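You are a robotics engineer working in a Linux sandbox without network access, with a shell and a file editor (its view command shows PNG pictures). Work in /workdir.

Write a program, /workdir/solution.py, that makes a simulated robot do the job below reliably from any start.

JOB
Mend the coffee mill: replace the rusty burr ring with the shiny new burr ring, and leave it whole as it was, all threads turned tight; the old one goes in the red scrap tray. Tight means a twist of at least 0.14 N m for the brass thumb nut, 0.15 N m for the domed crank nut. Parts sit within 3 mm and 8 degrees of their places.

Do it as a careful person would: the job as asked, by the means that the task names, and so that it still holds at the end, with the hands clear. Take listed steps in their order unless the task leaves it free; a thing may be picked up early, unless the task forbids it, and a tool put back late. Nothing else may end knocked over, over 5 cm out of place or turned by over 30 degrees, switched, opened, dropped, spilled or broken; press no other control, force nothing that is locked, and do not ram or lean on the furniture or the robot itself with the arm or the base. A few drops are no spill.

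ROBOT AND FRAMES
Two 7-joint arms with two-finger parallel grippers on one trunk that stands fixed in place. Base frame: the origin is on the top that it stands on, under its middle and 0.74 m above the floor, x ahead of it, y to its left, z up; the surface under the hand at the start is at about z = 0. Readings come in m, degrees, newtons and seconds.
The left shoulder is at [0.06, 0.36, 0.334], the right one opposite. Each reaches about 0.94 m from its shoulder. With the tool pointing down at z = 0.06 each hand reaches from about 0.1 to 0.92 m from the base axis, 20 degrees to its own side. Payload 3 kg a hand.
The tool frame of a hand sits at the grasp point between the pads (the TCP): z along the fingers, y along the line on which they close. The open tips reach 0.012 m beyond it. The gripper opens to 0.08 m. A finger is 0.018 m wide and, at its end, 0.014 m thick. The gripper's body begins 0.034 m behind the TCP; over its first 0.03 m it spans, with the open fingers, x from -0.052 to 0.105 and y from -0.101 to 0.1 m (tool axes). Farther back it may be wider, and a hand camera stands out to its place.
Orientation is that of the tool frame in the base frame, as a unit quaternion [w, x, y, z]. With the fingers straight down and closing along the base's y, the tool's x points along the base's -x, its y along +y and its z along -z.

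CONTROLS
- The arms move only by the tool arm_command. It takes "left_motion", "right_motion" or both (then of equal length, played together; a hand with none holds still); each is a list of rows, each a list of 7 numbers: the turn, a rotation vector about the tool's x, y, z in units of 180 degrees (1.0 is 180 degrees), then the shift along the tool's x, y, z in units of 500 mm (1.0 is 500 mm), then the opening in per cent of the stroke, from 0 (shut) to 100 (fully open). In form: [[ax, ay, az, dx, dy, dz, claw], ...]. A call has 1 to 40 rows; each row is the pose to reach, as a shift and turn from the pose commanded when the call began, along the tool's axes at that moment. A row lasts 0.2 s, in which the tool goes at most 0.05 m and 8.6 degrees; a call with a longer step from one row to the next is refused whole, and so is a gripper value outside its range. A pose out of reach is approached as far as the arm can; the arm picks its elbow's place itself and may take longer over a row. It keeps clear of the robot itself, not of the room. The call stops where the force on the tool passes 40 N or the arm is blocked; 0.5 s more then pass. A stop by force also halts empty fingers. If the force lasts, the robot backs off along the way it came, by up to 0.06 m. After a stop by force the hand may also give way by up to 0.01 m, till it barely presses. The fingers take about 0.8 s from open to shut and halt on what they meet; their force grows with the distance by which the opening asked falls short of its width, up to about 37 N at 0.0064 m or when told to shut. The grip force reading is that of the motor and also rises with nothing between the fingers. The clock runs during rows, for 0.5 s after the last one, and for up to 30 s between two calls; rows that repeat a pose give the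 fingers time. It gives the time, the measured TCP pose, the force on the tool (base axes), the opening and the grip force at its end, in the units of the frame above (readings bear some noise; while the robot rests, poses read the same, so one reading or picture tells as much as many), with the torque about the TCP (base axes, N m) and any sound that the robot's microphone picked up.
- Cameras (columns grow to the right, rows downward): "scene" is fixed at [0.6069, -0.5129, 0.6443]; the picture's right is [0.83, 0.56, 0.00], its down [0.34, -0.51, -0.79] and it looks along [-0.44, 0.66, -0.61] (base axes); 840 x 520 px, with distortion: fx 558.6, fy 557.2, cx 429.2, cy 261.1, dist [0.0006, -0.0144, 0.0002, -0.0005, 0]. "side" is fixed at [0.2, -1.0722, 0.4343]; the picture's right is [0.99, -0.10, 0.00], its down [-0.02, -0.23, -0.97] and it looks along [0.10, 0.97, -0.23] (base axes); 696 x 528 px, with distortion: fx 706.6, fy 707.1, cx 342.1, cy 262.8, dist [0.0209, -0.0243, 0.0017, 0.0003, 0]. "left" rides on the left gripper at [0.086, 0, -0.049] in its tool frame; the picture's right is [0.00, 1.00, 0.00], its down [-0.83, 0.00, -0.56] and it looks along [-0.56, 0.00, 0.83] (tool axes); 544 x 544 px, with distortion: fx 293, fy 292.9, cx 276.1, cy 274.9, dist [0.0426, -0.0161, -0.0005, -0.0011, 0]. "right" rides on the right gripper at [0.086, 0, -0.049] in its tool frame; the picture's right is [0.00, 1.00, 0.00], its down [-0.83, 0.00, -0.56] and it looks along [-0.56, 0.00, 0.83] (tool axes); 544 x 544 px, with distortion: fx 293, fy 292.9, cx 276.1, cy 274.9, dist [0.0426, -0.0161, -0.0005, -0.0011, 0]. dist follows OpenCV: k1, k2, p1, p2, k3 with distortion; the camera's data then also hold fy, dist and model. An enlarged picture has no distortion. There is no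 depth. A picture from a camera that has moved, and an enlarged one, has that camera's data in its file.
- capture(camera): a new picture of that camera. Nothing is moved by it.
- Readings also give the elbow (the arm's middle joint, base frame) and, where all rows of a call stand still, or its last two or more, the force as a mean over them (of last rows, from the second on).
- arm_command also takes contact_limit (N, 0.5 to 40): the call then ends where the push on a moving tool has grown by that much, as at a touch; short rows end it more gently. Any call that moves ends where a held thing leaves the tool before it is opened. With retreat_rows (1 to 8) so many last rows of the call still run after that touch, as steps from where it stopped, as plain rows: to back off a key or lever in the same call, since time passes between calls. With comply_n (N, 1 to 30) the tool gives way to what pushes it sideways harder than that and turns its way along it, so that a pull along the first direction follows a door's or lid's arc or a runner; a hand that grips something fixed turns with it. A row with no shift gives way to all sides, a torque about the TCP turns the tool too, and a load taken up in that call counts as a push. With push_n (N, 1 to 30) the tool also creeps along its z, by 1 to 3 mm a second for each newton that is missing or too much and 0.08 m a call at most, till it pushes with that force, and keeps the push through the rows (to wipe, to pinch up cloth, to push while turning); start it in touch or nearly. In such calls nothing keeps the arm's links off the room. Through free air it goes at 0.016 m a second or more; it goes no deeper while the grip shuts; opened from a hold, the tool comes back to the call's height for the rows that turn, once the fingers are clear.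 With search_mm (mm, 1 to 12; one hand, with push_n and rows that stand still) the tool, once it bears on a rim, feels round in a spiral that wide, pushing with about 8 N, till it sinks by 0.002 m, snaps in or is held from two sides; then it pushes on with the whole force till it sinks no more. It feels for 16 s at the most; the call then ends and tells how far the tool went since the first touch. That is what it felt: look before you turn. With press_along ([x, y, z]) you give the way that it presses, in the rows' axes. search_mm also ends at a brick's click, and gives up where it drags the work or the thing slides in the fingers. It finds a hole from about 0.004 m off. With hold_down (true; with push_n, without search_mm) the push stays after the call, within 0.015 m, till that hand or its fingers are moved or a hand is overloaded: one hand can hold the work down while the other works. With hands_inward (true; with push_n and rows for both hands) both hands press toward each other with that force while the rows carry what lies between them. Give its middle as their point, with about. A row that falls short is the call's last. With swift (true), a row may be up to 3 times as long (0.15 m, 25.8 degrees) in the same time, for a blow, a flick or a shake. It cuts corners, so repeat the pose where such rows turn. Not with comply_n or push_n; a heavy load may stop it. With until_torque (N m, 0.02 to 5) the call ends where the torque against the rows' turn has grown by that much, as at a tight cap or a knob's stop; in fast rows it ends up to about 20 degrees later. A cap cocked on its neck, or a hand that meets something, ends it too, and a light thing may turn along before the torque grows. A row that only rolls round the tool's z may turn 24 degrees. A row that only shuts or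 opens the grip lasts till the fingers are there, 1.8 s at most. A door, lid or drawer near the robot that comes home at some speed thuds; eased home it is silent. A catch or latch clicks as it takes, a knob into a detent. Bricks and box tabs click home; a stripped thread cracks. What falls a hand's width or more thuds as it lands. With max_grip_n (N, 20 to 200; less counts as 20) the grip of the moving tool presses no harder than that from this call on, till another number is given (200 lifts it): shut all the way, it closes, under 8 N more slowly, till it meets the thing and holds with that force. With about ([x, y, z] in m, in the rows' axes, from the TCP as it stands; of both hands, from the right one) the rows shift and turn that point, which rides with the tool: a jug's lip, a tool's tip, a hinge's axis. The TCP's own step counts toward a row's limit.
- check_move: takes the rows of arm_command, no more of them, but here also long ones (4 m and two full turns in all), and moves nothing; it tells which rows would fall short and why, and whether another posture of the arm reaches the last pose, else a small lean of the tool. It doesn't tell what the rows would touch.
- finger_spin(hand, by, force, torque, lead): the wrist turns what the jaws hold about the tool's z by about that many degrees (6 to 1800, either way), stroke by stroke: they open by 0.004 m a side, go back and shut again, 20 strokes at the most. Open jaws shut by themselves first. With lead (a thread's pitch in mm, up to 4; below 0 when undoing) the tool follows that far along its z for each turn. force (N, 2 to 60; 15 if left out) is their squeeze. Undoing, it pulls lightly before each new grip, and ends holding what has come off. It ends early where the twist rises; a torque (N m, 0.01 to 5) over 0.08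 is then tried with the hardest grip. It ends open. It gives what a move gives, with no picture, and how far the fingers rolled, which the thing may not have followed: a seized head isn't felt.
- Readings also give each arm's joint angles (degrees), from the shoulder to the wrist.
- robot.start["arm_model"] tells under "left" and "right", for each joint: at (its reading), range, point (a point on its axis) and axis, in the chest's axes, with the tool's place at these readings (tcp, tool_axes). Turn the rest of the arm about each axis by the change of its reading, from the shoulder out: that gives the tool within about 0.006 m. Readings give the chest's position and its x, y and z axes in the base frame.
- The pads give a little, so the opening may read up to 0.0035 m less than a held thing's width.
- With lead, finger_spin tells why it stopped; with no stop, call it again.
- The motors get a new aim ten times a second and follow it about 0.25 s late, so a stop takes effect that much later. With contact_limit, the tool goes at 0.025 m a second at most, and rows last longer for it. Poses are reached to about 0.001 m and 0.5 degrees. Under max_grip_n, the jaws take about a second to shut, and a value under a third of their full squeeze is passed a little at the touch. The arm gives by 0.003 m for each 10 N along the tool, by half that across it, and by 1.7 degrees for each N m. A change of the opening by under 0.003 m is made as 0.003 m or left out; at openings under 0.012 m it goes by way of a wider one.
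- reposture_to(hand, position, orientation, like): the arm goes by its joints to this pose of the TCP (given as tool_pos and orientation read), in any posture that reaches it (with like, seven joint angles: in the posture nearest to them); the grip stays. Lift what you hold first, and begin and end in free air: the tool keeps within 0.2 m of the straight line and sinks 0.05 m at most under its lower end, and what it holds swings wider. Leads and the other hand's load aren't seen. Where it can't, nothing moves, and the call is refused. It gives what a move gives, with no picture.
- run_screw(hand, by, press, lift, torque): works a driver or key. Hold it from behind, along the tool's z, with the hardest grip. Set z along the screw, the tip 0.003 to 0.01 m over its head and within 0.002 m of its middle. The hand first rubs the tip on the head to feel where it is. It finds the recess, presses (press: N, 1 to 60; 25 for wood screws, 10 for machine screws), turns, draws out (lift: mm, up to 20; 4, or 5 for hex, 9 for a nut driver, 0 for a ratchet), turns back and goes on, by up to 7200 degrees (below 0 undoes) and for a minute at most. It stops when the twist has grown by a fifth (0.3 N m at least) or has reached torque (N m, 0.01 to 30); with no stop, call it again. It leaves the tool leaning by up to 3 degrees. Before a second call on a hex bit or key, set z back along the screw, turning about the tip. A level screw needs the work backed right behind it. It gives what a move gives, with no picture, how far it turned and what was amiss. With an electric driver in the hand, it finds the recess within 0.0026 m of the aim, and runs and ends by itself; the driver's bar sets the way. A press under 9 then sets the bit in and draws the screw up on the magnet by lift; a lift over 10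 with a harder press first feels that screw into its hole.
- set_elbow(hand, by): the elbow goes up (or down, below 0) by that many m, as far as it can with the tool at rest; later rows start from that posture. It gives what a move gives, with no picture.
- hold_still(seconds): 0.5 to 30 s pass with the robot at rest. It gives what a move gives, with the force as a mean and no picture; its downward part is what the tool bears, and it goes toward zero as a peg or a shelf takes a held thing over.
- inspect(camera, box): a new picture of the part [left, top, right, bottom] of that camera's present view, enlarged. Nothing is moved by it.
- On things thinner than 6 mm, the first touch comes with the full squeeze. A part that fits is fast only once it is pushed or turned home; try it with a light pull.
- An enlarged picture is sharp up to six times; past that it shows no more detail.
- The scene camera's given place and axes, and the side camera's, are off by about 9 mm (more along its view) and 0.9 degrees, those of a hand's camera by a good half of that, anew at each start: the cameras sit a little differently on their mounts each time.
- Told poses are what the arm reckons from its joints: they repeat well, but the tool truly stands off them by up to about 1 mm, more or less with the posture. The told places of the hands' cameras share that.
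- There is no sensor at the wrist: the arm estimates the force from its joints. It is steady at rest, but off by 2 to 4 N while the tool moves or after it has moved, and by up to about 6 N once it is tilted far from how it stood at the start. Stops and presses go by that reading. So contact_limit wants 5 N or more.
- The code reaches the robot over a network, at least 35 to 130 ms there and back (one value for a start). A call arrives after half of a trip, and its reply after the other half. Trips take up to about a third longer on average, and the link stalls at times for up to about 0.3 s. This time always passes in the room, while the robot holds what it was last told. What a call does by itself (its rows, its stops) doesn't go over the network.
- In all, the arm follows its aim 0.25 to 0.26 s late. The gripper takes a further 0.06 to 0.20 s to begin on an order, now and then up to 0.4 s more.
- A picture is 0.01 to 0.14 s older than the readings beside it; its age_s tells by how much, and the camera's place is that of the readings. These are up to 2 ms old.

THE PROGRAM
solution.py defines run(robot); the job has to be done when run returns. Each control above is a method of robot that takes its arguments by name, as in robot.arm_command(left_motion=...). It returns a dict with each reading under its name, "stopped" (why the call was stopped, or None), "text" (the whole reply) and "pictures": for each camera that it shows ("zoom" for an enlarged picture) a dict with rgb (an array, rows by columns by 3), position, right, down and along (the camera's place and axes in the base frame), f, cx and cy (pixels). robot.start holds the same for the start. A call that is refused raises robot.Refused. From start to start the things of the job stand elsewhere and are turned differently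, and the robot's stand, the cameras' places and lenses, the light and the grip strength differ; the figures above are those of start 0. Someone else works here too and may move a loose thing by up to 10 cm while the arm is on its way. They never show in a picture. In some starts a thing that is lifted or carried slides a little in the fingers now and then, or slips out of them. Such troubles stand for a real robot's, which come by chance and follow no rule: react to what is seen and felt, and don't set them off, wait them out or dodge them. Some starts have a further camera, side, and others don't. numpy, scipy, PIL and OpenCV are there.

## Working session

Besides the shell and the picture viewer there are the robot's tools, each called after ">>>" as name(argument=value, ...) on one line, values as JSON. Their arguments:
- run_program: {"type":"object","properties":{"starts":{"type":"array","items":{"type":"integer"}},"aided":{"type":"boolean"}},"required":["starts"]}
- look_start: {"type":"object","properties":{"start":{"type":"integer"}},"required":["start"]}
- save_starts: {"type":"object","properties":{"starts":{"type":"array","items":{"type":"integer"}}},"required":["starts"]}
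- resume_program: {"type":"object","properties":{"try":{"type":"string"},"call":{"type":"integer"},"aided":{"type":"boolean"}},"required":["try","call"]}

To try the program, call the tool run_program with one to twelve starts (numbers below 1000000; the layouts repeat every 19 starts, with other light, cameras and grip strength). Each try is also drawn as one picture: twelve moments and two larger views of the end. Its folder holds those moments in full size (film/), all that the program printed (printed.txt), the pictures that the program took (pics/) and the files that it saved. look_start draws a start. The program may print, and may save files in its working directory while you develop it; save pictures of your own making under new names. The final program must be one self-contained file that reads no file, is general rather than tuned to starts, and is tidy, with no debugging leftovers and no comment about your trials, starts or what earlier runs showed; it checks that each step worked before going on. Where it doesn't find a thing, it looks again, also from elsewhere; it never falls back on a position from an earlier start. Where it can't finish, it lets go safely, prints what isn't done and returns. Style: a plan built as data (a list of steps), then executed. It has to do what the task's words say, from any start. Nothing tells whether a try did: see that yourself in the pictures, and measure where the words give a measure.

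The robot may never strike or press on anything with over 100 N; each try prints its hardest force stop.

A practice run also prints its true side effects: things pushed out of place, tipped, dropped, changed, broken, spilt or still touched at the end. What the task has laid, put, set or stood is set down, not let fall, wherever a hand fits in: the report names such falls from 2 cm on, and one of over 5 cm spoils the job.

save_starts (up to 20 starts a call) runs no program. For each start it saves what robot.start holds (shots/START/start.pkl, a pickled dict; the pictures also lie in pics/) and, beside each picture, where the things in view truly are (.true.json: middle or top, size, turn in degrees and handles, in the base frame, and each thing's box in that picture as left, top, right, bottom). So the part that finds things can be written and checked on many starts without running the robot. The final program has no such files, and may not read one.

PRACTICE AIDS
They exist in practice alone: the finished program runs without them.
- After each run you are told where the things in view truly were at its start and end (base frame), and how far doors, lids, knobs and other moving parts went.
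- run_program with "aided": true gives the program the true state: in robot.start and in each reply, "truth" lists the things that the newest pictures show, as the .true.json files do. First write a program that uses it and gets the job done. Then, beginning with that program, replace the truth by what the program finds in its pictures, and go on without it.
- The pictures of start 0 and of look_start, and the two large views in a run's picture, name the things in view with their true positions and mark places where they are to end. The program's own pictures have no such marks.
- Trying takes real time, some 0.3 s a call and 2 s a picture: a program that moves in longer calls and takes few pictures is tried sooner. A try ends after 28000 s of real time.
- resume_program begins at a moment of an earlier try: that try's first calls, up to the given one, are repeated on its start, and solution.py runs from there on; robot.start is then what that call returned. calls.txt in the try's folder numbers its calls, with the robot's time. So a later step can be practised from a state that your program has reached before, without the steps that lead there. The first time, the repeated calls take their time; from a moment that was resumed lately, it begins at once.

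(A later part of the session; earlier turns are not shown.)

View /tmp/m0.png

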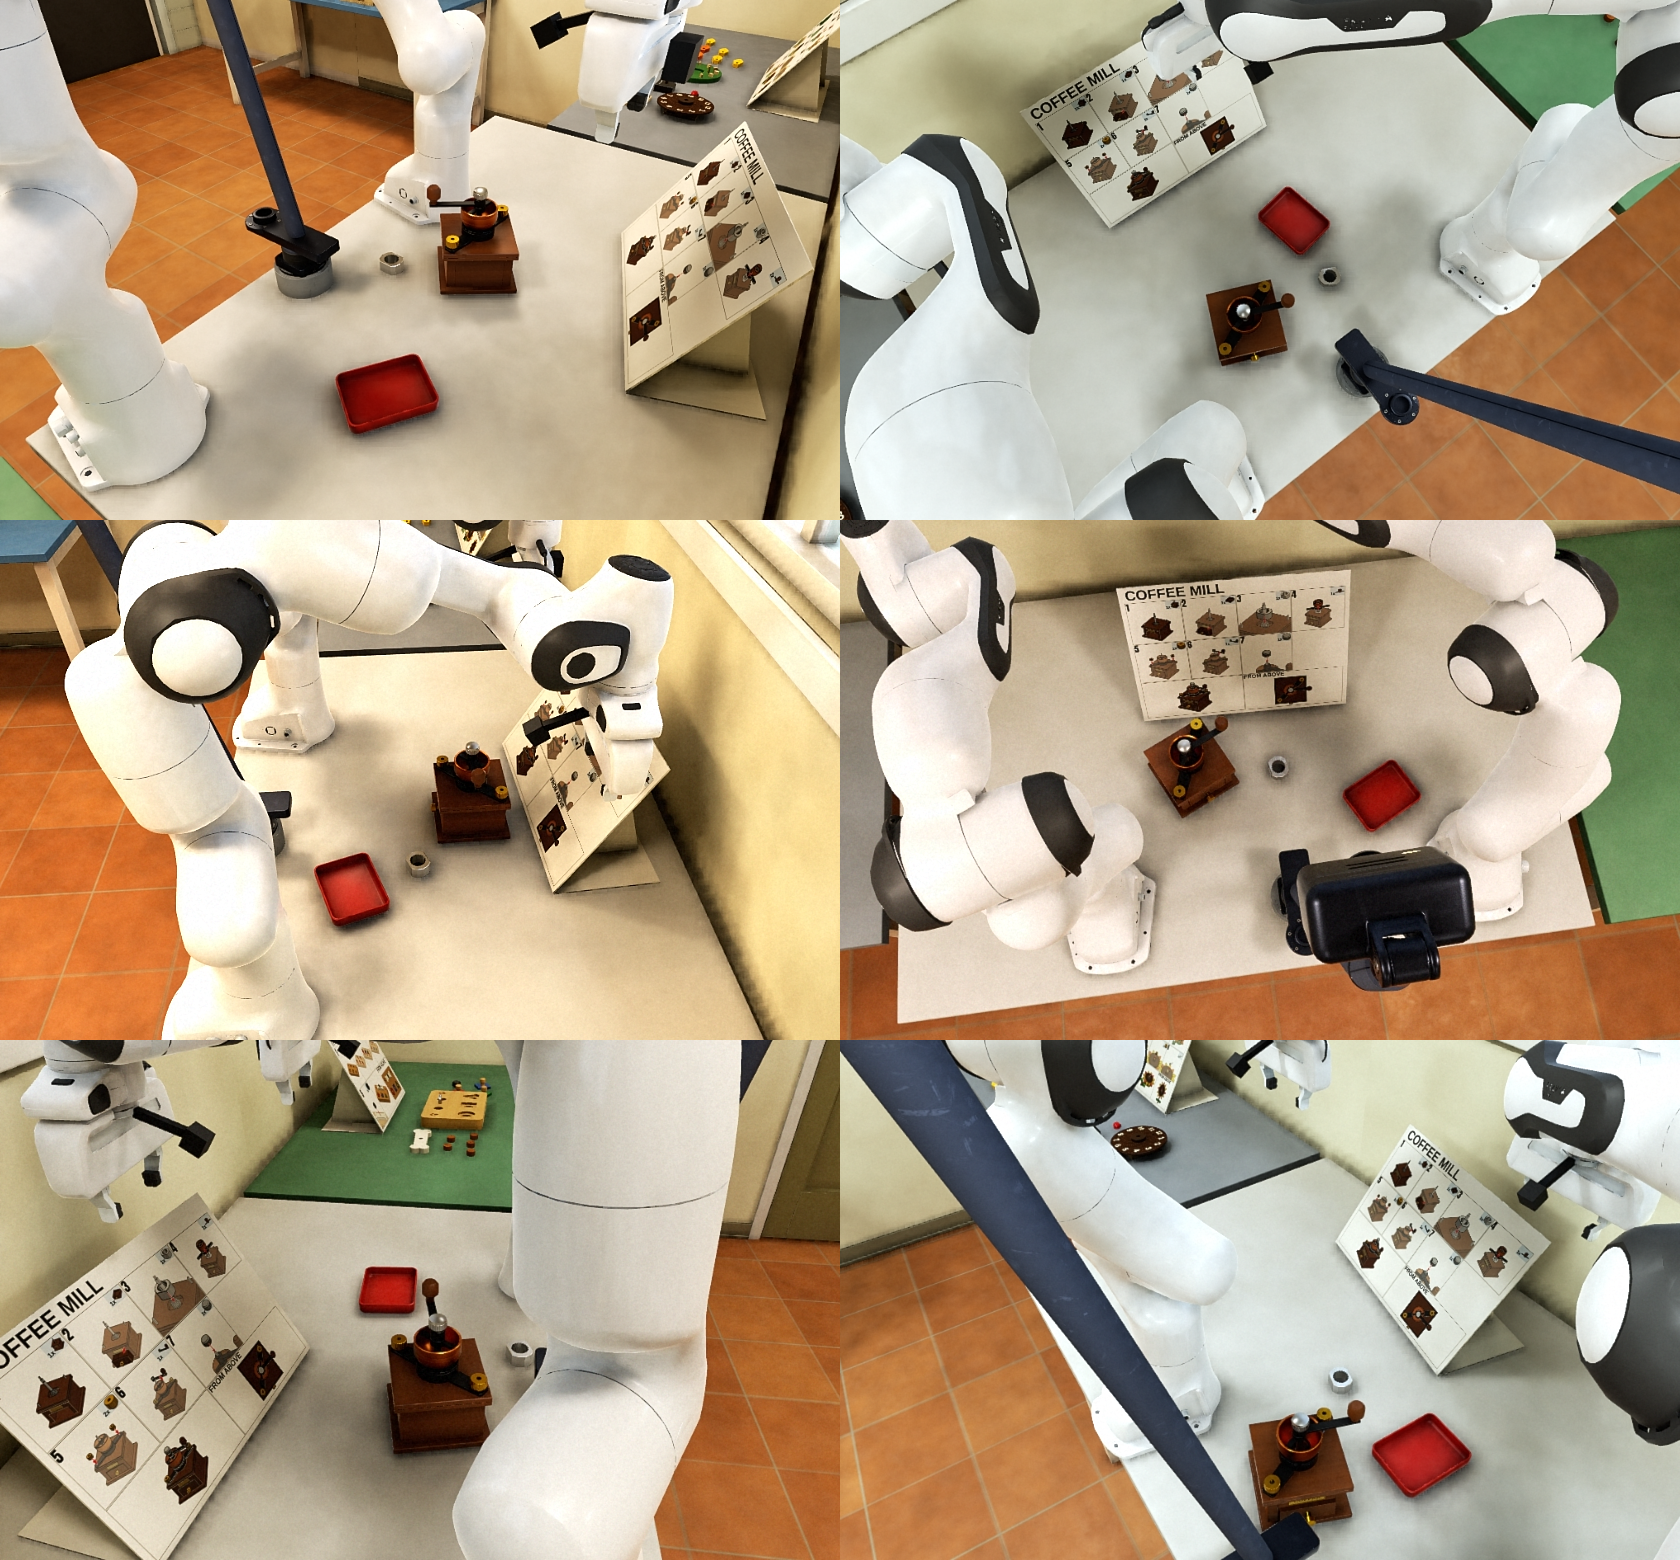

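View /tmp/m6.png

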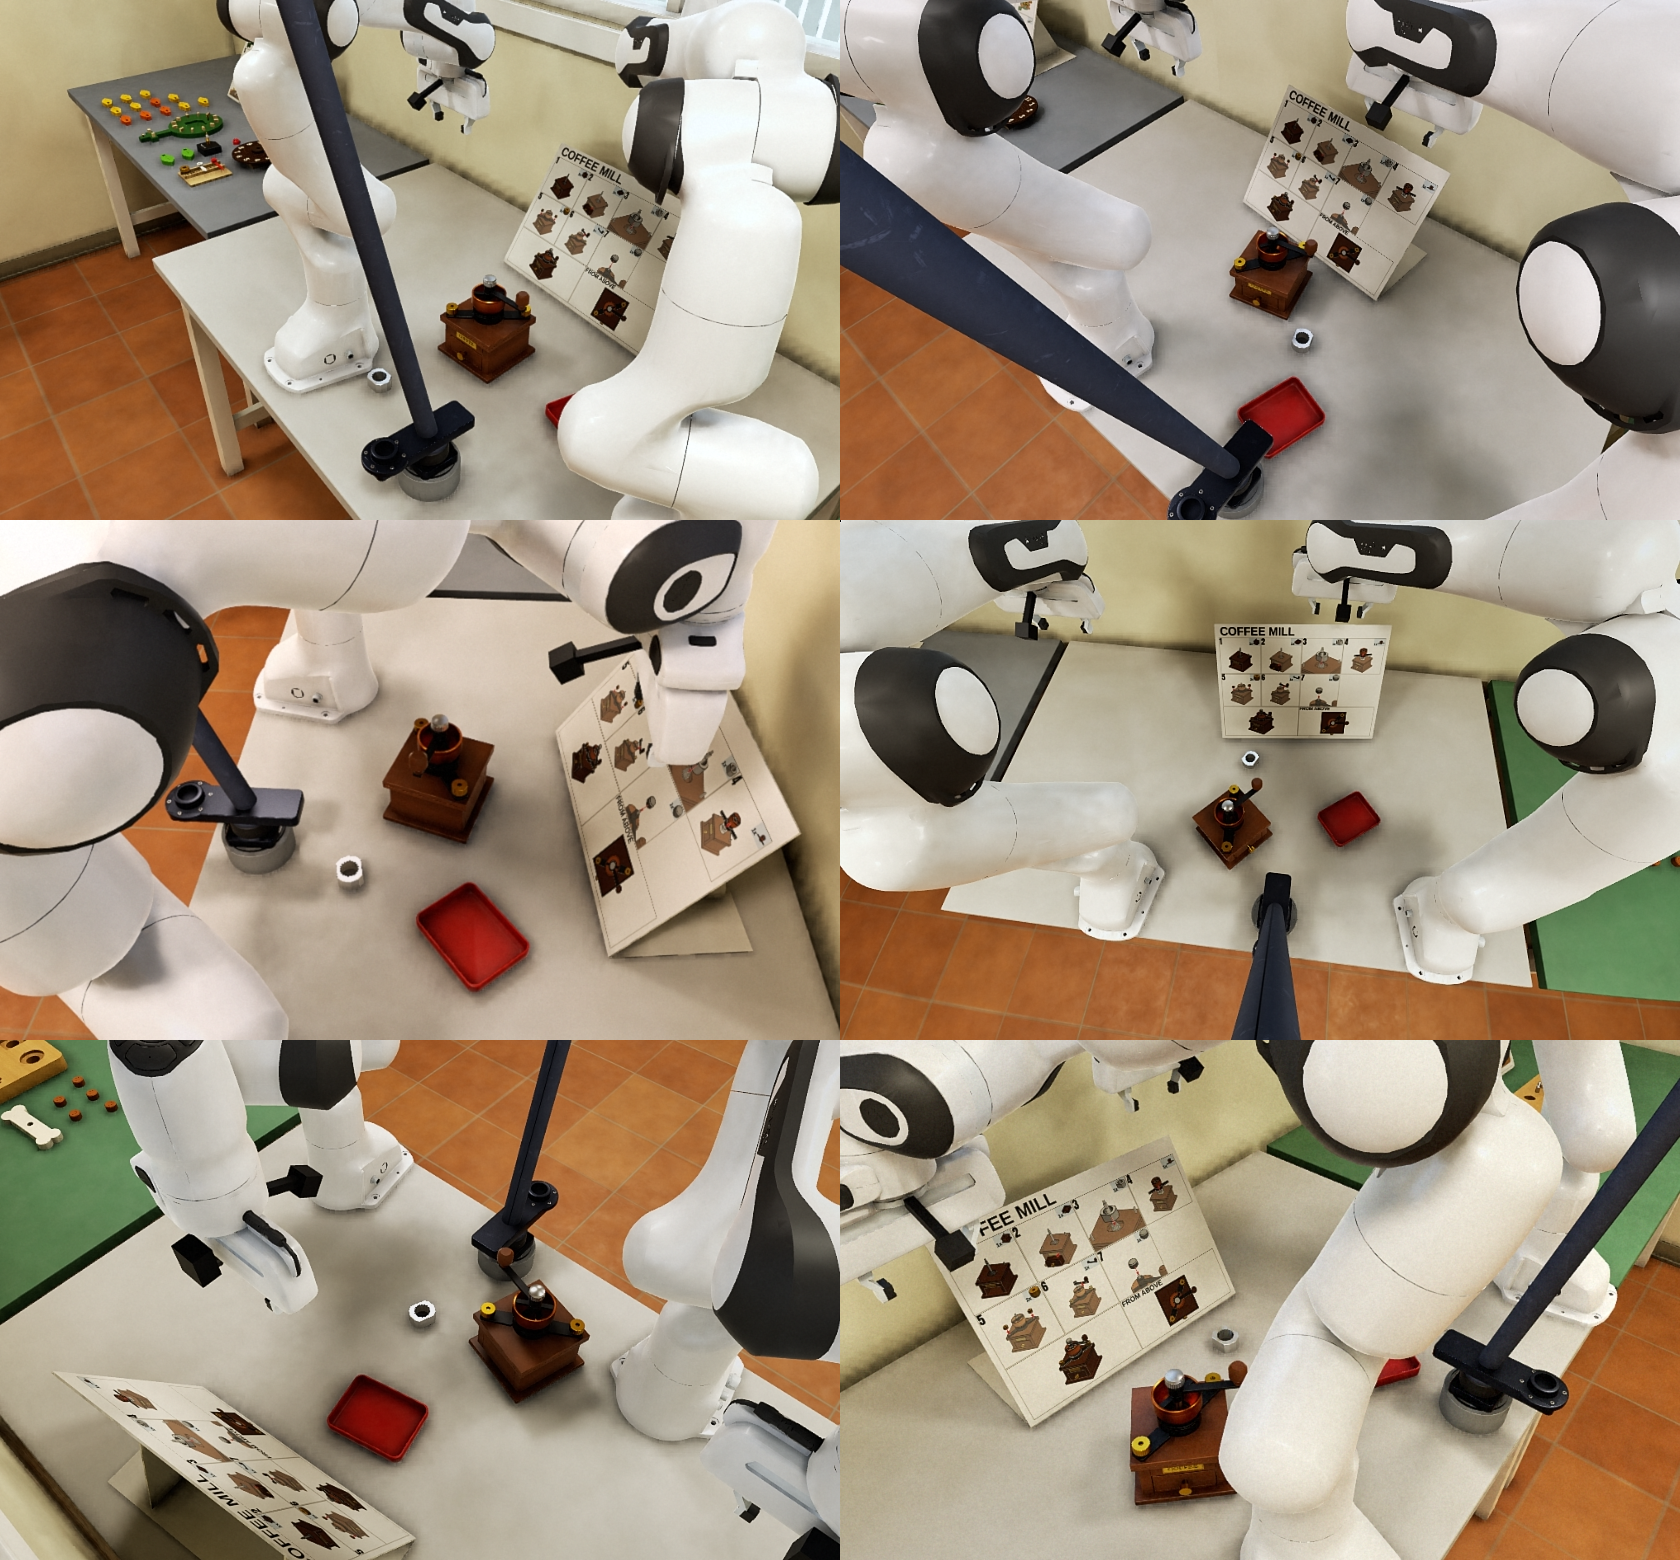

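View /tmp/m12.png

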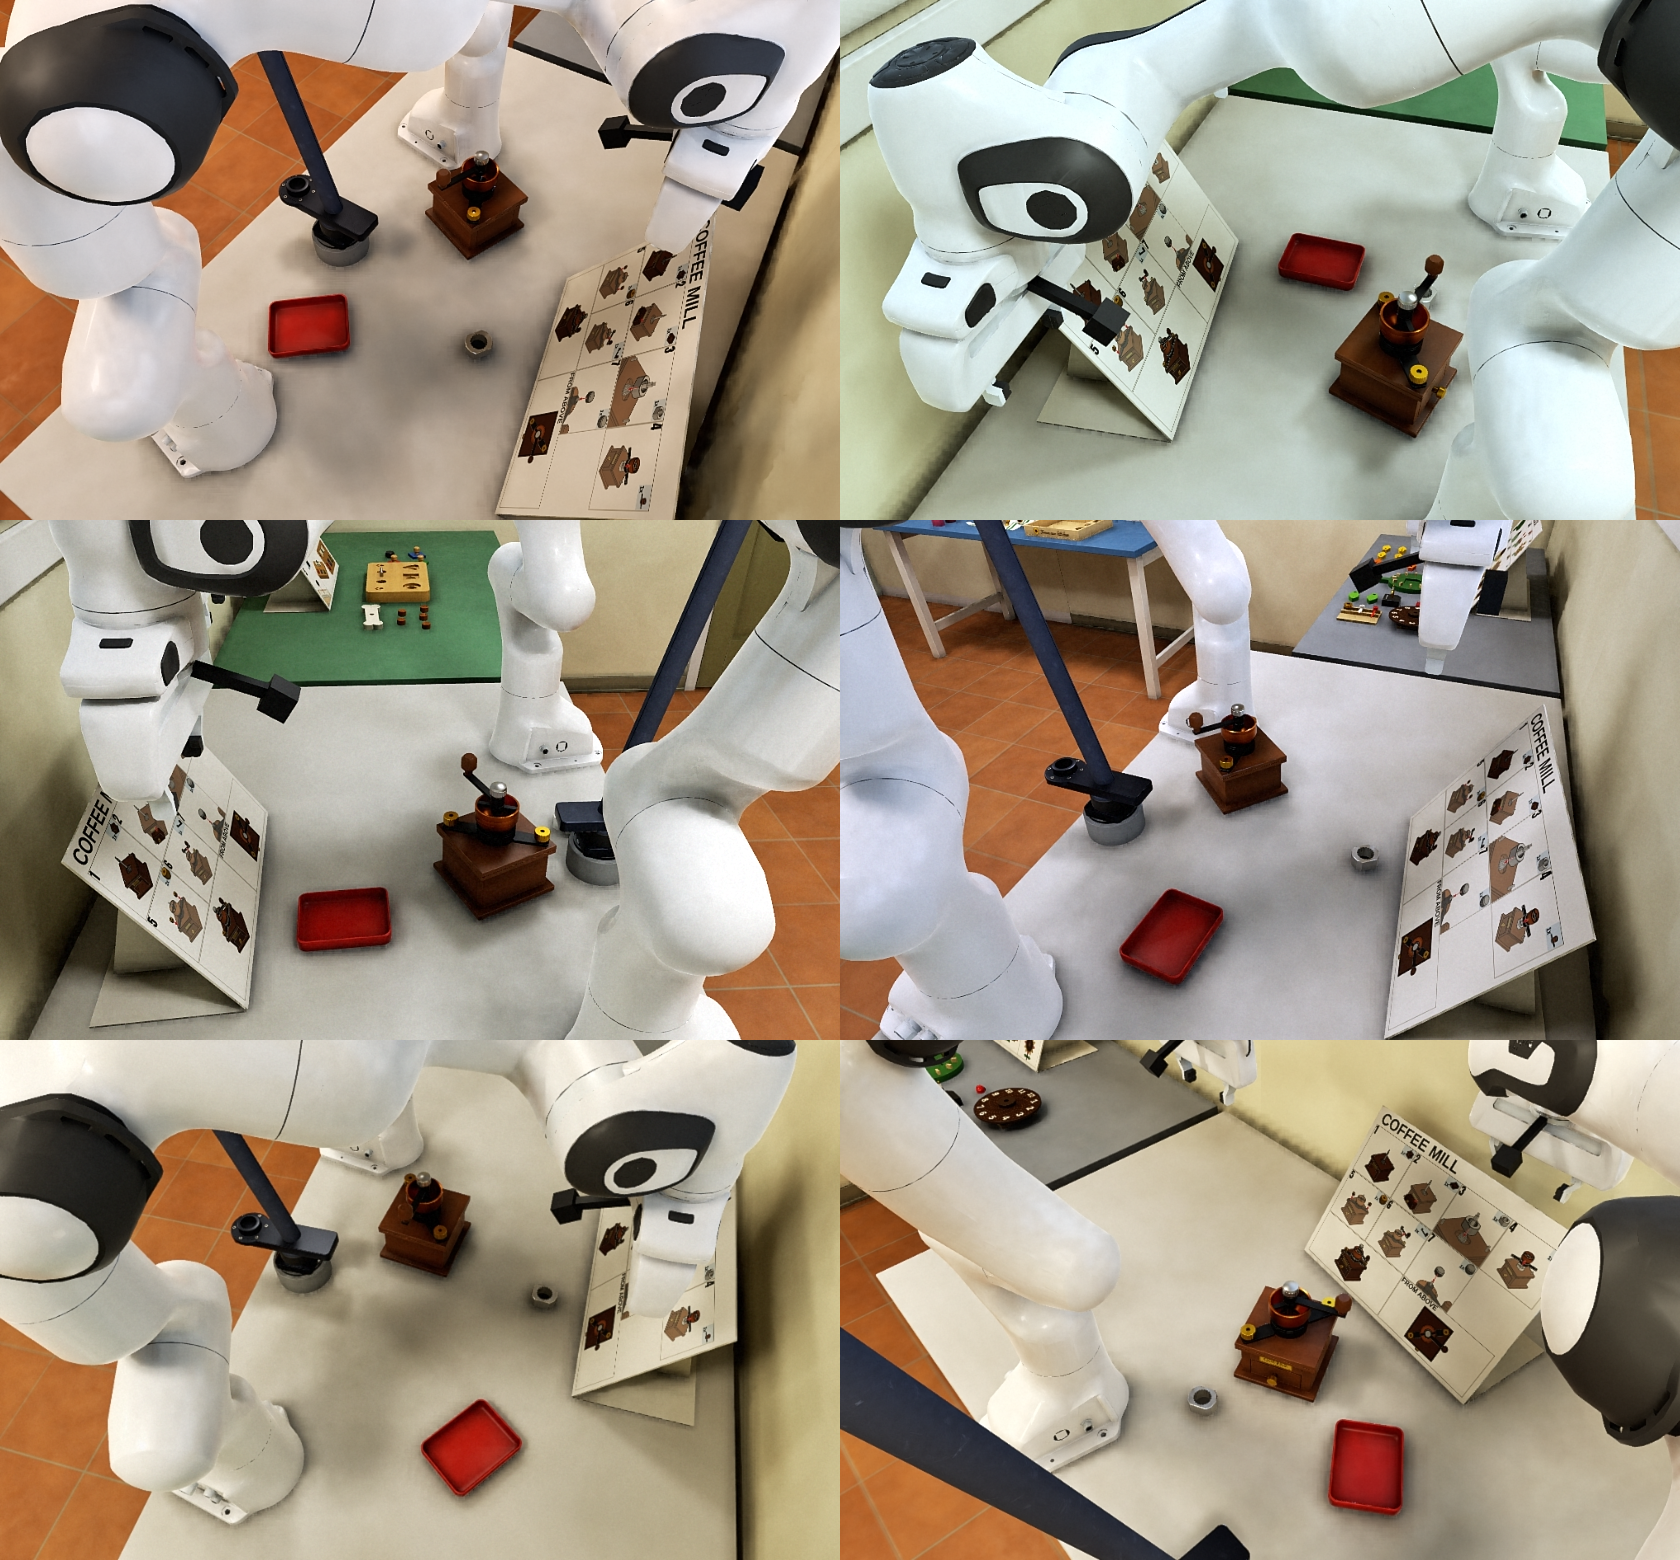

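```bash
mkdir -p /workdir/dev; cd /workdir; cat > dev/lib0.py <<'E'
import numpy as np, cv2, json
from scipy.spatial.transform import Rotation as Rot, Slerp
def q2R(q): return Rot.from_quat([q[1],q[2],q[3],q[0]]).as_matrix()
def R2q(R):
    x,y,z,w=Rot.from_matrix(R).as_quat(); return [float(w),float(x),float(y),float(z)]
def Rz(d): return Rot.from_euler('z',d,degrees=True).as_matrix()
def Ry(d): return Rot.from_euler('y',d,degrees=True).as_matrix()
def Rx(d): return Rot.from_euler('x',d,degrees=True).as_matrix()
DOWN=np.diag([-1.,1,-1])
def down(yaw,pitch=0): return Rz(yaw)@DOWN@Ry(pitch)
class Bot:
    def __init__(s,robot):
        s.r=robot; s.last=robot.start; s.claw={'left':100,'right':100}
    def pose(s,h): return np.array(s.last[h+'_tool_pos']),q2R(s.last[h+'_orientation'])
    def call(s,name,**k):
        r=getattr(s.r,name)(**k)
        if 'left_tool_pos' in r: s.last=r
        return r
    def show(s,h,r,tag=''):
        print(tag,'t',r['time'],'pos',r[h+'_tool_pos'],'q',r[h+'_orientation'],'F',r[h+'_ft_force'],'T',r[h+'_wrist_torque'],'w',r[h+'_gripper_width'],r[h+'_gripper_force'],'J',r[h+'_joint angles'],'stop',r['stopped'])
    def rows(s,h,p,R,claw=None,step=0.04,ang=7.5,hold=0):
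        p0,R0=s.pose(h)
        if p is None: p=p0
        if R is None: R=R0
        if claw is None: claw=s.claw[h]
        s.claw[h]=claw
        d=R0.T@(np.array(p)-p0); rv=Rot.from_matrix(R0.T@R).as_rotvec()
        n=int(max(1,np.ceil(np.linalg.norm(d)/step),np.ceil(np.degrees(np.linalg.norm(rv))/ang)))
        rows=[[*(rv*i/n/np.pi),*(d*i/n/0.5),claw] for i in range(1,n+1)]
        rows+= [rows[-1]]*hold
        return [[float(v) for v in r] for r in rows]
    def move(s,h,p=None,R=None,claw=None,step=0.04,ang=7.5,hold=0,**k):
        r=s.call('arm_command',**{h+'_motion':s.rows(h,p,R,claw,step,ang,hold)},**k)
        return r
E
cat dev/lib0.py > solution.py; cat >> solution.py <<'E'
def run(robot):
    b=Bot(robot)
    r=robot.inspect(camera='scene',box=[370,100,550,225]); print(r['text']); print(r.keys()); print({k:v for k,v in r['pictures']['zoom'].items() if k!='rgb'}, r['pictures']['zoom']['rgb'].shape)
    robot.inspect(camera='scene',box=[375,115,465,170])
    robot.inspect(camera='scene',box=[455,115,545,170])
    robot.inspect(camera='scene',box=[375,150,465,222])
    robot.inspect(camera='scene',box=[455,150,545,222])
    c=np.array([0.185,0.121,0])
    r=b.move('left',[0.45,0.35,0.4],down(0)); print(r['text']); print(r['pictures'].keys())
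    r=b.move('right',[0.45,-0.25,0.4],down(0)); b.show('right',r)
    r=b.move('left',[0.3,0.2,0.35],down(-90)); b.show('left',r)
    r=b.move('left',[0.185,0.121,0.25],down(-90)); b.show('left',r)
    r=robot.inspect(camera='left',box=[130,100,430,400]); print({k:v for k,v in r['pictures']['zoom'].items() if k!='rgb'}, r['pictures']['zoom']['rgb'].shape)
    r=b.move('left',[0.185,0.121,0.22],down(-150)); b.show('left',r)
    r=robot.inspect(camera='left',box=[130,100,430,400])
E
```

```text
(no output)
```

>>> run_program(starts=[9], aided=true)

```text
start 9: the program ran to its end; ended at 11 s after 12 calls; force stops 0; side effects: none; picture: runs/002_start9/film.png
truly, at the start (base frame, m): coffee mill box middle [0.185, 0.121, 0.087], turned -42.0 degrees; grounds drawer middle [0.174, 0.109, 0.031], turned -42.0 degrees; shiny new burr ring middle [0.388, 0.109, 0.011], turned 154.0 degrees; copper hopper middle [0.185, 0.121, 0.118], turned 3.0 degrees; mill crank middle [0.214, 0.093, 0.166], turned -42.0 degrees; brass thumb nut middle [0.252, 0.124, 0.103], turned -42.0 degrees; brass thumb nut middle [0.117, 0.118, 0.103], turned -42.0 degrees; domed crank nut middle [0.185, 0.121, 0.171], turned -42.0 degrees; rusty burr ring middle [0.185, 0.121, 0.093], turned -42.0 degrees; scrap top [0.251, -0.158, 0.004], turned -53.0 degrees; leaflet middle [0.573, 0.0, 0.133], turned -83.0 degrees
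truly, at the end (base frame, m): coffee mill box middle [0.185, 0.121, 0.087], turned -42.0 degrees; grounds drawer middle [0.174, 0.109, 0.031], turned -42.0 degrees; shiny new burr ring middle [0.388, 0.109, 0.011], turned 154.0 degrees; copper hopper middle [0.185, 0.121, 0.118], turned 3.0 degrees; mill crank middle [0.214, 0.093, 0.166], turned -42.0 degrees; brass thumb nut middle [0.252, 0.124, 0.103], turned -42.0 degrees; brass thumb nut middle [0.117, 0.118, 0.103], turned -42.0 degrees; domed crank nut middle [0.185, 0.121, 0.171], turned -42.0 degrees; rusty burr ring middle [0.185, 0.121, 0.093], turned -42.0 degrees; scrap top [0.251, -0.158, 0.004], turned -53.0 degrees; red scrap tray middle [0.251, -0.158, 0.011], turned -53.0 degrees; leaflet middle [0.573, 0.0, 0.133], turned -83.0 degrees
4.14 times; it has an f, cx and cy of its own
dict_keys(['stopped', 'text', '4.14 times; it has an f, cx and cy of its own', 'truth', 'pictures'])
{'position': array([-0.0923,  0.0084,  0.8811]), 'right': array([ 0.1236, -0.9923,  0.    ]), 'down': array([-0.8882, -0.1106, -0.4459]), 'along': array([ 0.4424,  0.0551, -0.8951]), 'f': 1537.5, 'cx': 292.1, 'cy': 668.9, 'age_s': 0.045} (519, 840, 3)
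time: 1.7
left_tool_pos: [0.4495, 0.3493, 0.3995]
left_orientation: [0.001, -0.002, 1.0, 0.001]
left_ft_force: [0.4, 1.3, -0.9]
left_wrist_torque: [-0.1, 0.13, 0.02]
left_gripper_width: 0.08
left_gripper_force: 0.0
left_joint angles: [-10.5, -31.1, 10.2, 138.7, 5.4, 72.0, -3.2]
left_elbow: [-0.0291, 0.329, 0.6468]
right_tool_pos: [0.5828, -0.0646, 0.3492]
right_orientation: [0.0, 0.0, 1.0, 0.0]
right_ft_force: [0.0, 0.0, 0.0]
right_wrist_torque: [0.02, 0.0, 0.01]
right_gripper_width: 0.08
right_gripper_force: 0.0
right_joint angles: [25.1, 8.4, 4.7, 105.3, -0.7, 66.4, 30.0]
right_elbow: [0.1731, -0.3, 0.6349]
left joints allow a turn about the tool's z of: [270.0, -170.0]
chest position: [0.0, -0.0, 0.3341]
chest axes: [[1.0, 0.0, 0.0], [0.0, 1.0, 0.0], [0.0, 0.0, 1.0]]
head pan, tilt: [7.1, 63.5]
dict_keys([])
 t 3.6 pos [0.4499, -0.2497, 0.3997] q [0.001, 0.0, 1.0, 0.001] F [-0.9, 0.0, -1.1] T [0.02, -0.04, 0.0] w 0.08 0.1 J [18.4, -27.6, -2.3, 136.4, -1.0, 71.1, 16.7] stop None
 t 6.8 pos [0.3005, 0.2003, 0.35] q [-0.002, 0.709, 0.705, 0.001] F [0.5, 0.8, -0.5] T [-0.23, 0.07, 0.03] w 0.08 0.0 J [23.5, -50.6, 8.8, 158.3, 7.0, 72.2, -63.4] stop None
 t 8.4 pos [0.1844, 0.1209, 0.25] q [-0.001, 0.707, 0.707, 0.002] F [0.7, 1.8, -0.8] T [-0.08, 0.12, 0.02] w 0.08 0.1 J [40.1, -52.3, 26.3, 171.8, 23.7, 59.7, -45.6] stop None
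{'position': array([0.1839, 0.2068, 0.2991]), 'right': array([1.0e+00, 8.0e-04, 1.1e-03]), 'down': array([ 1.000e-04, -8.286e-01,  5.600e-01]), 'along': array([ 0.0013, -0.56  , -0.8286]), 'f': 536.6, 'cx': 264.5, 'cy': 316.1, 'age_s': 0.052} (544, 544, 3)
 t 10.8 pos [0.1855, 0.1204, 0.2205] q [0.001, 0.966, 0.26, 0.001] F [-1.1, 0.8, -0.3] T [-0.12, -0.11, 0.02] w 0.08 0.1 J [33.2, -51.0, 37.0, 173.6, 34.2, 56.1, -112.1] stop None
```

```bash
cd /workdir; ls runs/002_start9 runs/002_start9/*/; cat runs/002_start9/calls.txt; cat > /tmp/mont.py <<'E'
import sys
from PIL import Image
out=sys.argv[1]; cols=int(sys.argv[2]); fs=sys.argv[3:]
ims=[Image.open(f).convert('RGB') for f in fs]
w=max(i.width for i in ims); h=max(i.height for i in ims)
m=Image.new('RGB',(w*cols,h*((len(ims)+cols-1)//cols)))
for k,i in enumerate(ims): m.paste(i,((k%cols)*w,(k//cols)*h))
m.save(out)
E
cp /tmp/mont.py dev/mont.py; P=runs/002_start9/pics; python3 dev/mont.py /tmp/a.png 2 $P/00[2-5]*zoom.png
```

```text
runs/002_start9:
calls.txt
film
film.png
pics
printed.txt
solution.py

runs/002_start9/film/:
00_0s.png
01_0s.png
02_0s.png
03_7s.png
04_7s.png
05_7s.png
06_7s.png
07_7s.png
08_7s.png
09_11s.png
10_11s.png
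11_11s.png

runs/002_start9/pics/:
000_left.json
000_left.png
000_right.json
000_right.png
000_scene.json
000_scene.png
000_side.json
000_side.png
001_zoom.json
001_zoom.png
002_zoom.json
002_zoom.png
003_zoom.json
003_zoom.png
004_zoom.json
004_zoom.png
005_zoom.json
005_zoom.png
011_zoom.json
011_zoom.png
013_zoom.json
013_zoom.png
1 0.1 s inspect
2 0.1 s inspect
3 0.2 s inspect
4 0.3 s inspect
5 0.3 s inspect
6 1.7 s arm_command
7 3.6 s arm_command
8 6.8 s arm_command
9 8.4 s arm_command
10 8.4 s inspect
11 10.8 s arm_command
12 10.8 s inspect
```

View /tmp/a.png

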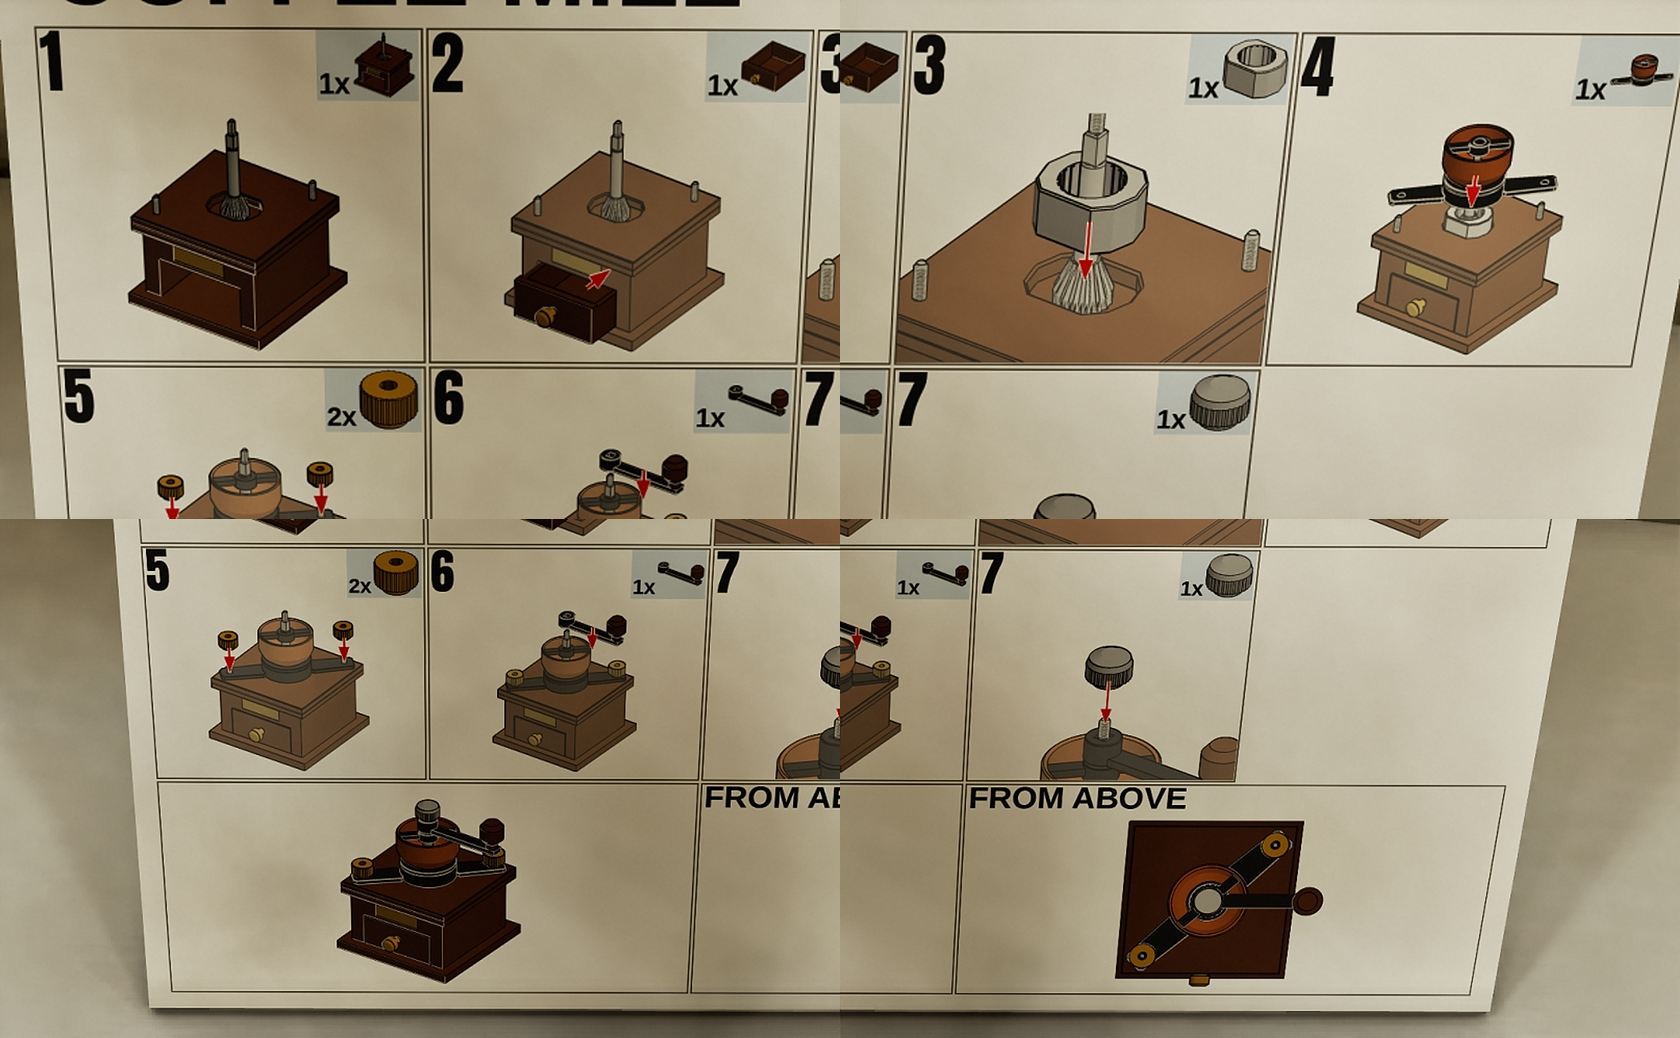

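```bash
cd /workdir; P=runs/002_start9/pics; python3 dev/mont.py /tmp/b.png 2 $P/011_zoom.png $P/013_zoom.png
```

```text
(no output)
```

View /tmp/b.png

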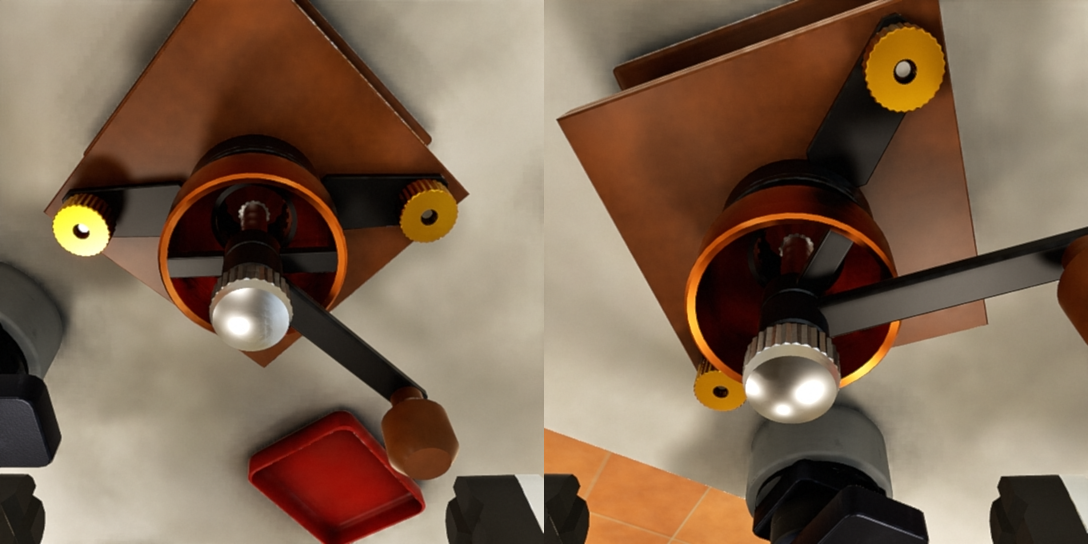

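```bash
cd /workdir; cat >> dev/lib0.py <<'E'
def truth(r,name):
    t=r['truth']
    if isinstance(t,dict): t=t.get('things',t)
    return [x for x in t if x['name']==name]
def extra(r):
    return ' | '.join(l for l in r['text'].split('\n') if not l.startswith(('left_','right_','chest','time','head')))
E
cat dev/lib0.py > solution.py; cat >> solution.py <<'E'
def run(robot):
    b=Bot(robot); h='right'
    print(robot.start['truth'])
    box=truth(robot.start,'coffee mill box')[0]; c=np.array(box['centre']); c[2]=0; yaw=box['yaw']
    r=b.move('left',[0.35,0.6,0.45],down(0)); 
    r=robot.check_move(right_motion=b.rows(h,[0.1,0.1,0.1],down(60))); print(r)
    r=robot.check_move(right_motion=b.rows(h,[0.27,0.5,0.1],down(60))); print(r['text'])
    r=b.move(h,c+[0,0,0.3],down(60)); b.show(h,r); print(extra(r))
    r=b.move(h,c+[0,0,0.21],down(60),claw=50); b.show(h,r)
    r=robot.inspect(camera=h,box=[170,200,380,410])
    r=b.move(h,c+[0,0,0.173],down(60),claw=50,step=0.01); b.show(h,r)
    r=robot.inspect(camera=h,box=[170,300,380,510])
    r=b.call('finger_spin',hand=h,by=-180,force=30,lead=-1.0,torque=0.5); b.show(h,r); print(extra(r))
    r=robot.inspect(camera=h,box=[170,300,380,510]); print(r['truth'])
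    r=b.call('finger_spin',hand=h,by=-1800,force=20,lead=-1.0); b.show(h,r); print(extra(r))
    r=robot.inspect(camera=h,box=[170,300,380,510]); print(r['truth'])
E
```

```text
(no output)
```

>>> run_program(starts=[3], aided=true)

```text
start 3: the program ran to its end; ended at 91 s after 12 calls; force stops 0; side effects: none; picture: runs/003_start3/film.png
truly, at the start (base frame, m): coffee mill box middle [0.275, 0.17, 0.087], turned -64.0 degrees; grounds drawer middle [0.26, 0.163, 0.031], turned -64.0 degrees; shiny new burr ring middle [0.262, -0.001, 0.011], turned 11.0 degrees; copper hopper middle [0.275, 0.17, 0.118], turned -19.0 degrees; mill crank middle [0.292, 0.134, 0.166], turned -64.0 degrees; brass thumb nut middle [0.339, 0.148, 0.103], turned -64.0 degrees; brass thumb nut middle [0.211, 0.192, 0.103], turned -64.0 degrees; domed crank nut middle [0.275, 0.17, 0.171], turned -64.0 degrees; rusty burr ring middle [0.275, 0.17, 0.093], turned -64.0 degrees; scrap top [0.176, -0.197, 0.004], turned -63.0 degrees; leaflet middle [0.49, 0.045, 0.133], turned -92.0 degrees
truly, at the end (base frame, m): coffee mill box middle [0.275, 0.17, 0.087], turned -64.0 degrees; grounds drawer middle [0.26, 0.163, 0.031], turned -64.0 degrees; shiny new burr ring middle [0.262, -0.001, 0.011], turned 11.0 degrees; copper hopper middle [0.275, 0.17, 0.118], turned -19.0 degrees; mill crank middle [0.292, 0.133, 0.163], turned -64.0 degrees; brass thumb nut middle [0.339, 0.148, 0.103], turned -64.0 degrees; brass thumb nut middle [0.211, 0.192, 0.103], turned -64.0 degrees; domed crank nut middle [0.275, 0.17, 0.174], turned -18.0 degrees; rusty burr ring middle [0.275, 0.17, 0.093], turned -64.0 degrees; scrap top [0.176, -0.197, 0.004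], turned -63.0 degrees; leaflet middle [0.49, 0.045, 0.133], turned -92.0 degrees; red scrap tray middle [0.176, -0.197, 0.011], turned -63.0 degrees
'size': [0.024, 0.024, 0.019], 'yaw': 116.0, 'tilt': 0, 'foot_top_z': [0.162, 0.181]}, {'name': 'rusty burr ring', 'centre': [0.275, 0.17, 0.093], 'size': [0.046, 0.036, 0.022], 'yaw': -64.0, 'tilt': 0, 'foot_top_z': [0.082, 0.104]}, {'name': 'scrap', 'top': [0.176, -0.197, 0.004], 'size': [0.124, 0.094], 'yaw': -63.0}, {'name': 'leaflet', 'centre': [0.49, 0.045, 0.133], 'size': [0.42, 0.193, 0.265], 'yaw': -92.0, 'tilt': 0, 'foot_top_z': [0.0, 0.265]}, {'name': 'red scrap tray', 'centre': [0.176, -0.197, 0.011], 'size': [0.13, 0.1, 0.022], 'yaw': -63.0, 'tilt': 0, 'foot_top_z': [0.0, 0.022]}]
 t 91.2 pos [0.2747, 0.1698, 0.1752] q [0.0, 0.571, 0.821, 0.006] F [1.0, -2.5, 1.2] T [0.05, 0.11, -0.01] w 0.0372 0.3 J [6.7, 34.8, 64.5, 120.2, -42.0, 50.8, -194.5] stop None
fingers rolled: -950.0 | strokes: 6
[{'name': 'coffee mill box', 'centre': [0.275, 0.17, 0.087], 'size': [0.136, 0.136, 0.174], 'yaw': -64.0, 'tilt': 0, 'foot_top_z': [0.0, 0.174]}, {'name': 'grounds drawer', 'centre': [0.26, 0.163, 0.031], 'size': [0.082, 0.118, 0.037], 'yaw': -64.0, 'tilt': 0, 'foot_top_z': [0.013, 0.05]}, {'name': 'shiny new burr ring', 'centre': [0.262, -0.001, 0.011], 'size': [0.046, 0.036, 0.022], 'yaw': 11.0, 'tilt': 0, 'foot_top_z': [0.0, 0.022]}, {'name': 'copper hopper', 'centre': [0.275, 0.17, 0.118], 'size': [0.158, 0.064, 0.056], 'yaw': -19.0, 'tilt': 0, 'foot_top_z': [0.09, 0.146]}, {'name': 'mill crank', 'centre': [0.292, 0.133, 0.163], 'size': [0.101, 0.024, 0.037], 'yaw': -64.0, 'tilt': 5, 'foot_top_z': [0.141, 0.186]}, {'name': 'brass thumb nut', 'centre': [0.339, 0.148, 0.103], 'size': [0.022, 0.022, 0.016], 'yaw': -64.0, 'tilt':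 0, 'foot_top_z': [0.095, 0.111]}, {'name': 'brass thumb nut', 'centre': [0.211, 0.192, 0.103], 'size': [0.022, 0.022, 0.016], 'yaw': -64.0, 'tilt': 0, 'foot_top_z': [0.095, 0.111]}, {'name': 'domed crank nut', 'centre': [0.275, 0.17, 0.174], 'size': [0.024, 0.024, 0.019], 'yaw': -18.0, 'tilt': 0, 'foot_top_z': [0.164, 0.183]}, {'name': 'rusty burr ring', 'centre': [0.275, 0.17, 0.093], 'size': [0.046, 0.036, 0.022], 'yaw': -64.0, 'tilt': 0, 'foot_top_z': [0.082, 0.104]}, {'name': 'scrap', 'top': [0.176, -0.197, 0.004], 'size': [0.124, 0.094], 'yaw': -63.0}, {'name': 'leaflet', 'centre': [0.49, 0.045, 0.133], 'size': [0.42, 0.193, 0.265], 'yaw': -92.0, 'tilt': 0, 'foot_top_z': [0.0, 0.265]}, {'name': 'red scrap tray', 'centre': [0.176, -0.197, 0.011], 'size': [0.13, 0.1, 0.022], 'yaw': -63.0, 'tilt': 0, 'foot_top_z': [0.0, 0.022]}]
```

```bash
cd /workdir; cut -c1-700 runs/003_start3/printed.txt | grep -v "^\[{"; cat runs/003_start3/calls.txt; P=runs/003_start3/pics; ls $P; python3 dev/mont.py /tmp/b.png 2 $P/*zoom.png
```

```text
{'stopped': None, 'text': 'every row is in reach', 'every row is in reach': '', 'truth': [{'name': 'coffee mill box', 'centre': [0.275, 0.17, 0.087], 'size': [0.136, 0.136, 0.174], 'yaw': -64.0, 'tilt': 0, 'foot_top_z': [0.0, 0.174]}, {'name': 'grounds drawer', 'centre': [0.26, 0.163, 0.031], 'size': [0.082, 0.118, 0.037], 'yaw': -64.0, 'tilt': 0, 'foot_top_z': [0.013, 0.05]}, {'name': 'shiny new burr ring', 'centre': [0.262, -0.001, 0.011], 'size': [0.046, 0.036, 0.022], 'yaw': 11.0, 'tilt': 0, 'foot_top_z': [0.0, 0.022]}, {'name': 'copper hopper', 'centre': [0.275, 0.17, 0.118], 'size': [0.158, 0.064, 0.056], 'yaw': -19.0, 'tilt': 0, 'foot_top_z': [0.09, 0.146]}, {'name': 'mill crank', 'ce
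right hand would fall short: row 15, 16, 17, 18 (row 15: the arm is stretched; short by 0.014 m and 1.0 degrees; no clear posture reaches the last pose from here)
 t 4.6 pos [0.2749, 0.1702, 0.3] q [0.0, -0.501, 0.865, -0.003] F [0.3, -3.5, 0.9] T [0.15, -0.19, -0.1] w 0.0799 0.1 J [43.3, 6.5, 25.4, 115.9, -3.6, 58.3, 10.3] stop None
right joints allow a turn about the tool's z of: [110.0, -220.0]
 t 5.8 pos [0.2748, 0.1699, 0.2102] q [0.0, -0.499, 0.867, 0.003] F [0.8, -1.8, 0.3] T [0.08, 0.02, -0.11] w 0.04 0.1 J [44.0, 13.9, 24.5, 121.3, -7.6, 46.1, 13.3] stop None
 t 7.2 pos [0.2753, 0.1703, 0.1728] q [0.0, -0.499, 0.867, 0.003] F [-1.2, -1.7, -0.2] T [0.17, -0.33, 0.07] w 0.04 0.1 J [44.7, 17.9, 23.5, 122.2, -10.3, 41.6, 15.1] stop None
 t 18.3 pos [0.2746, 0.1696, 0.1732] q [0.001, 0.866, 0.5, 0.0] F [-0.6, -1.4, 1.5] T [-0.08, -0.09, -0.03] w 0.0363 0.1 J [16.6, 26.8, 53.1, 120.9, -30.0, 46.4, -151.8] stop None
fingers rolled: -180.0 | strokes: 2
 t 91.2 pos [0.2747, 0.1698, 0.1752] q [0.0, 0.571, 0.821, 0.006] F [1.0, -2.5, 1.2] T [0.05, 0.11, -0.01] w 0.0372 0.3 J [6.7, 34.8, 64.5, 120.2, -42.0, 50.8, -194.5] stop None
fingers rolled: -950.0 | strokes: 6
1 1.6 s arm_command
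2 1.6 s check_move
3 1.7 s check_move
4 4.6 s arm_command
5 5.8 s arm_command
6 5.8 s inspect
7 7.2 s arm_command
8 7.3 s inspect
9 18.3 s finger_spin
10 18.4 s inspect
11 91.2 s finger_spin
12 91.3 s inspect
000_left.json
000_left.png
000_right.json
000_right.png
000_scene.json
000_scene.png
000_side.json
000_side.png
007_zoom.json
007_zoom.png
009_zoom.json
009_zoom.png
012_zoom.json
012_zoom.png
015_zoom.json
015_zoom.png
```

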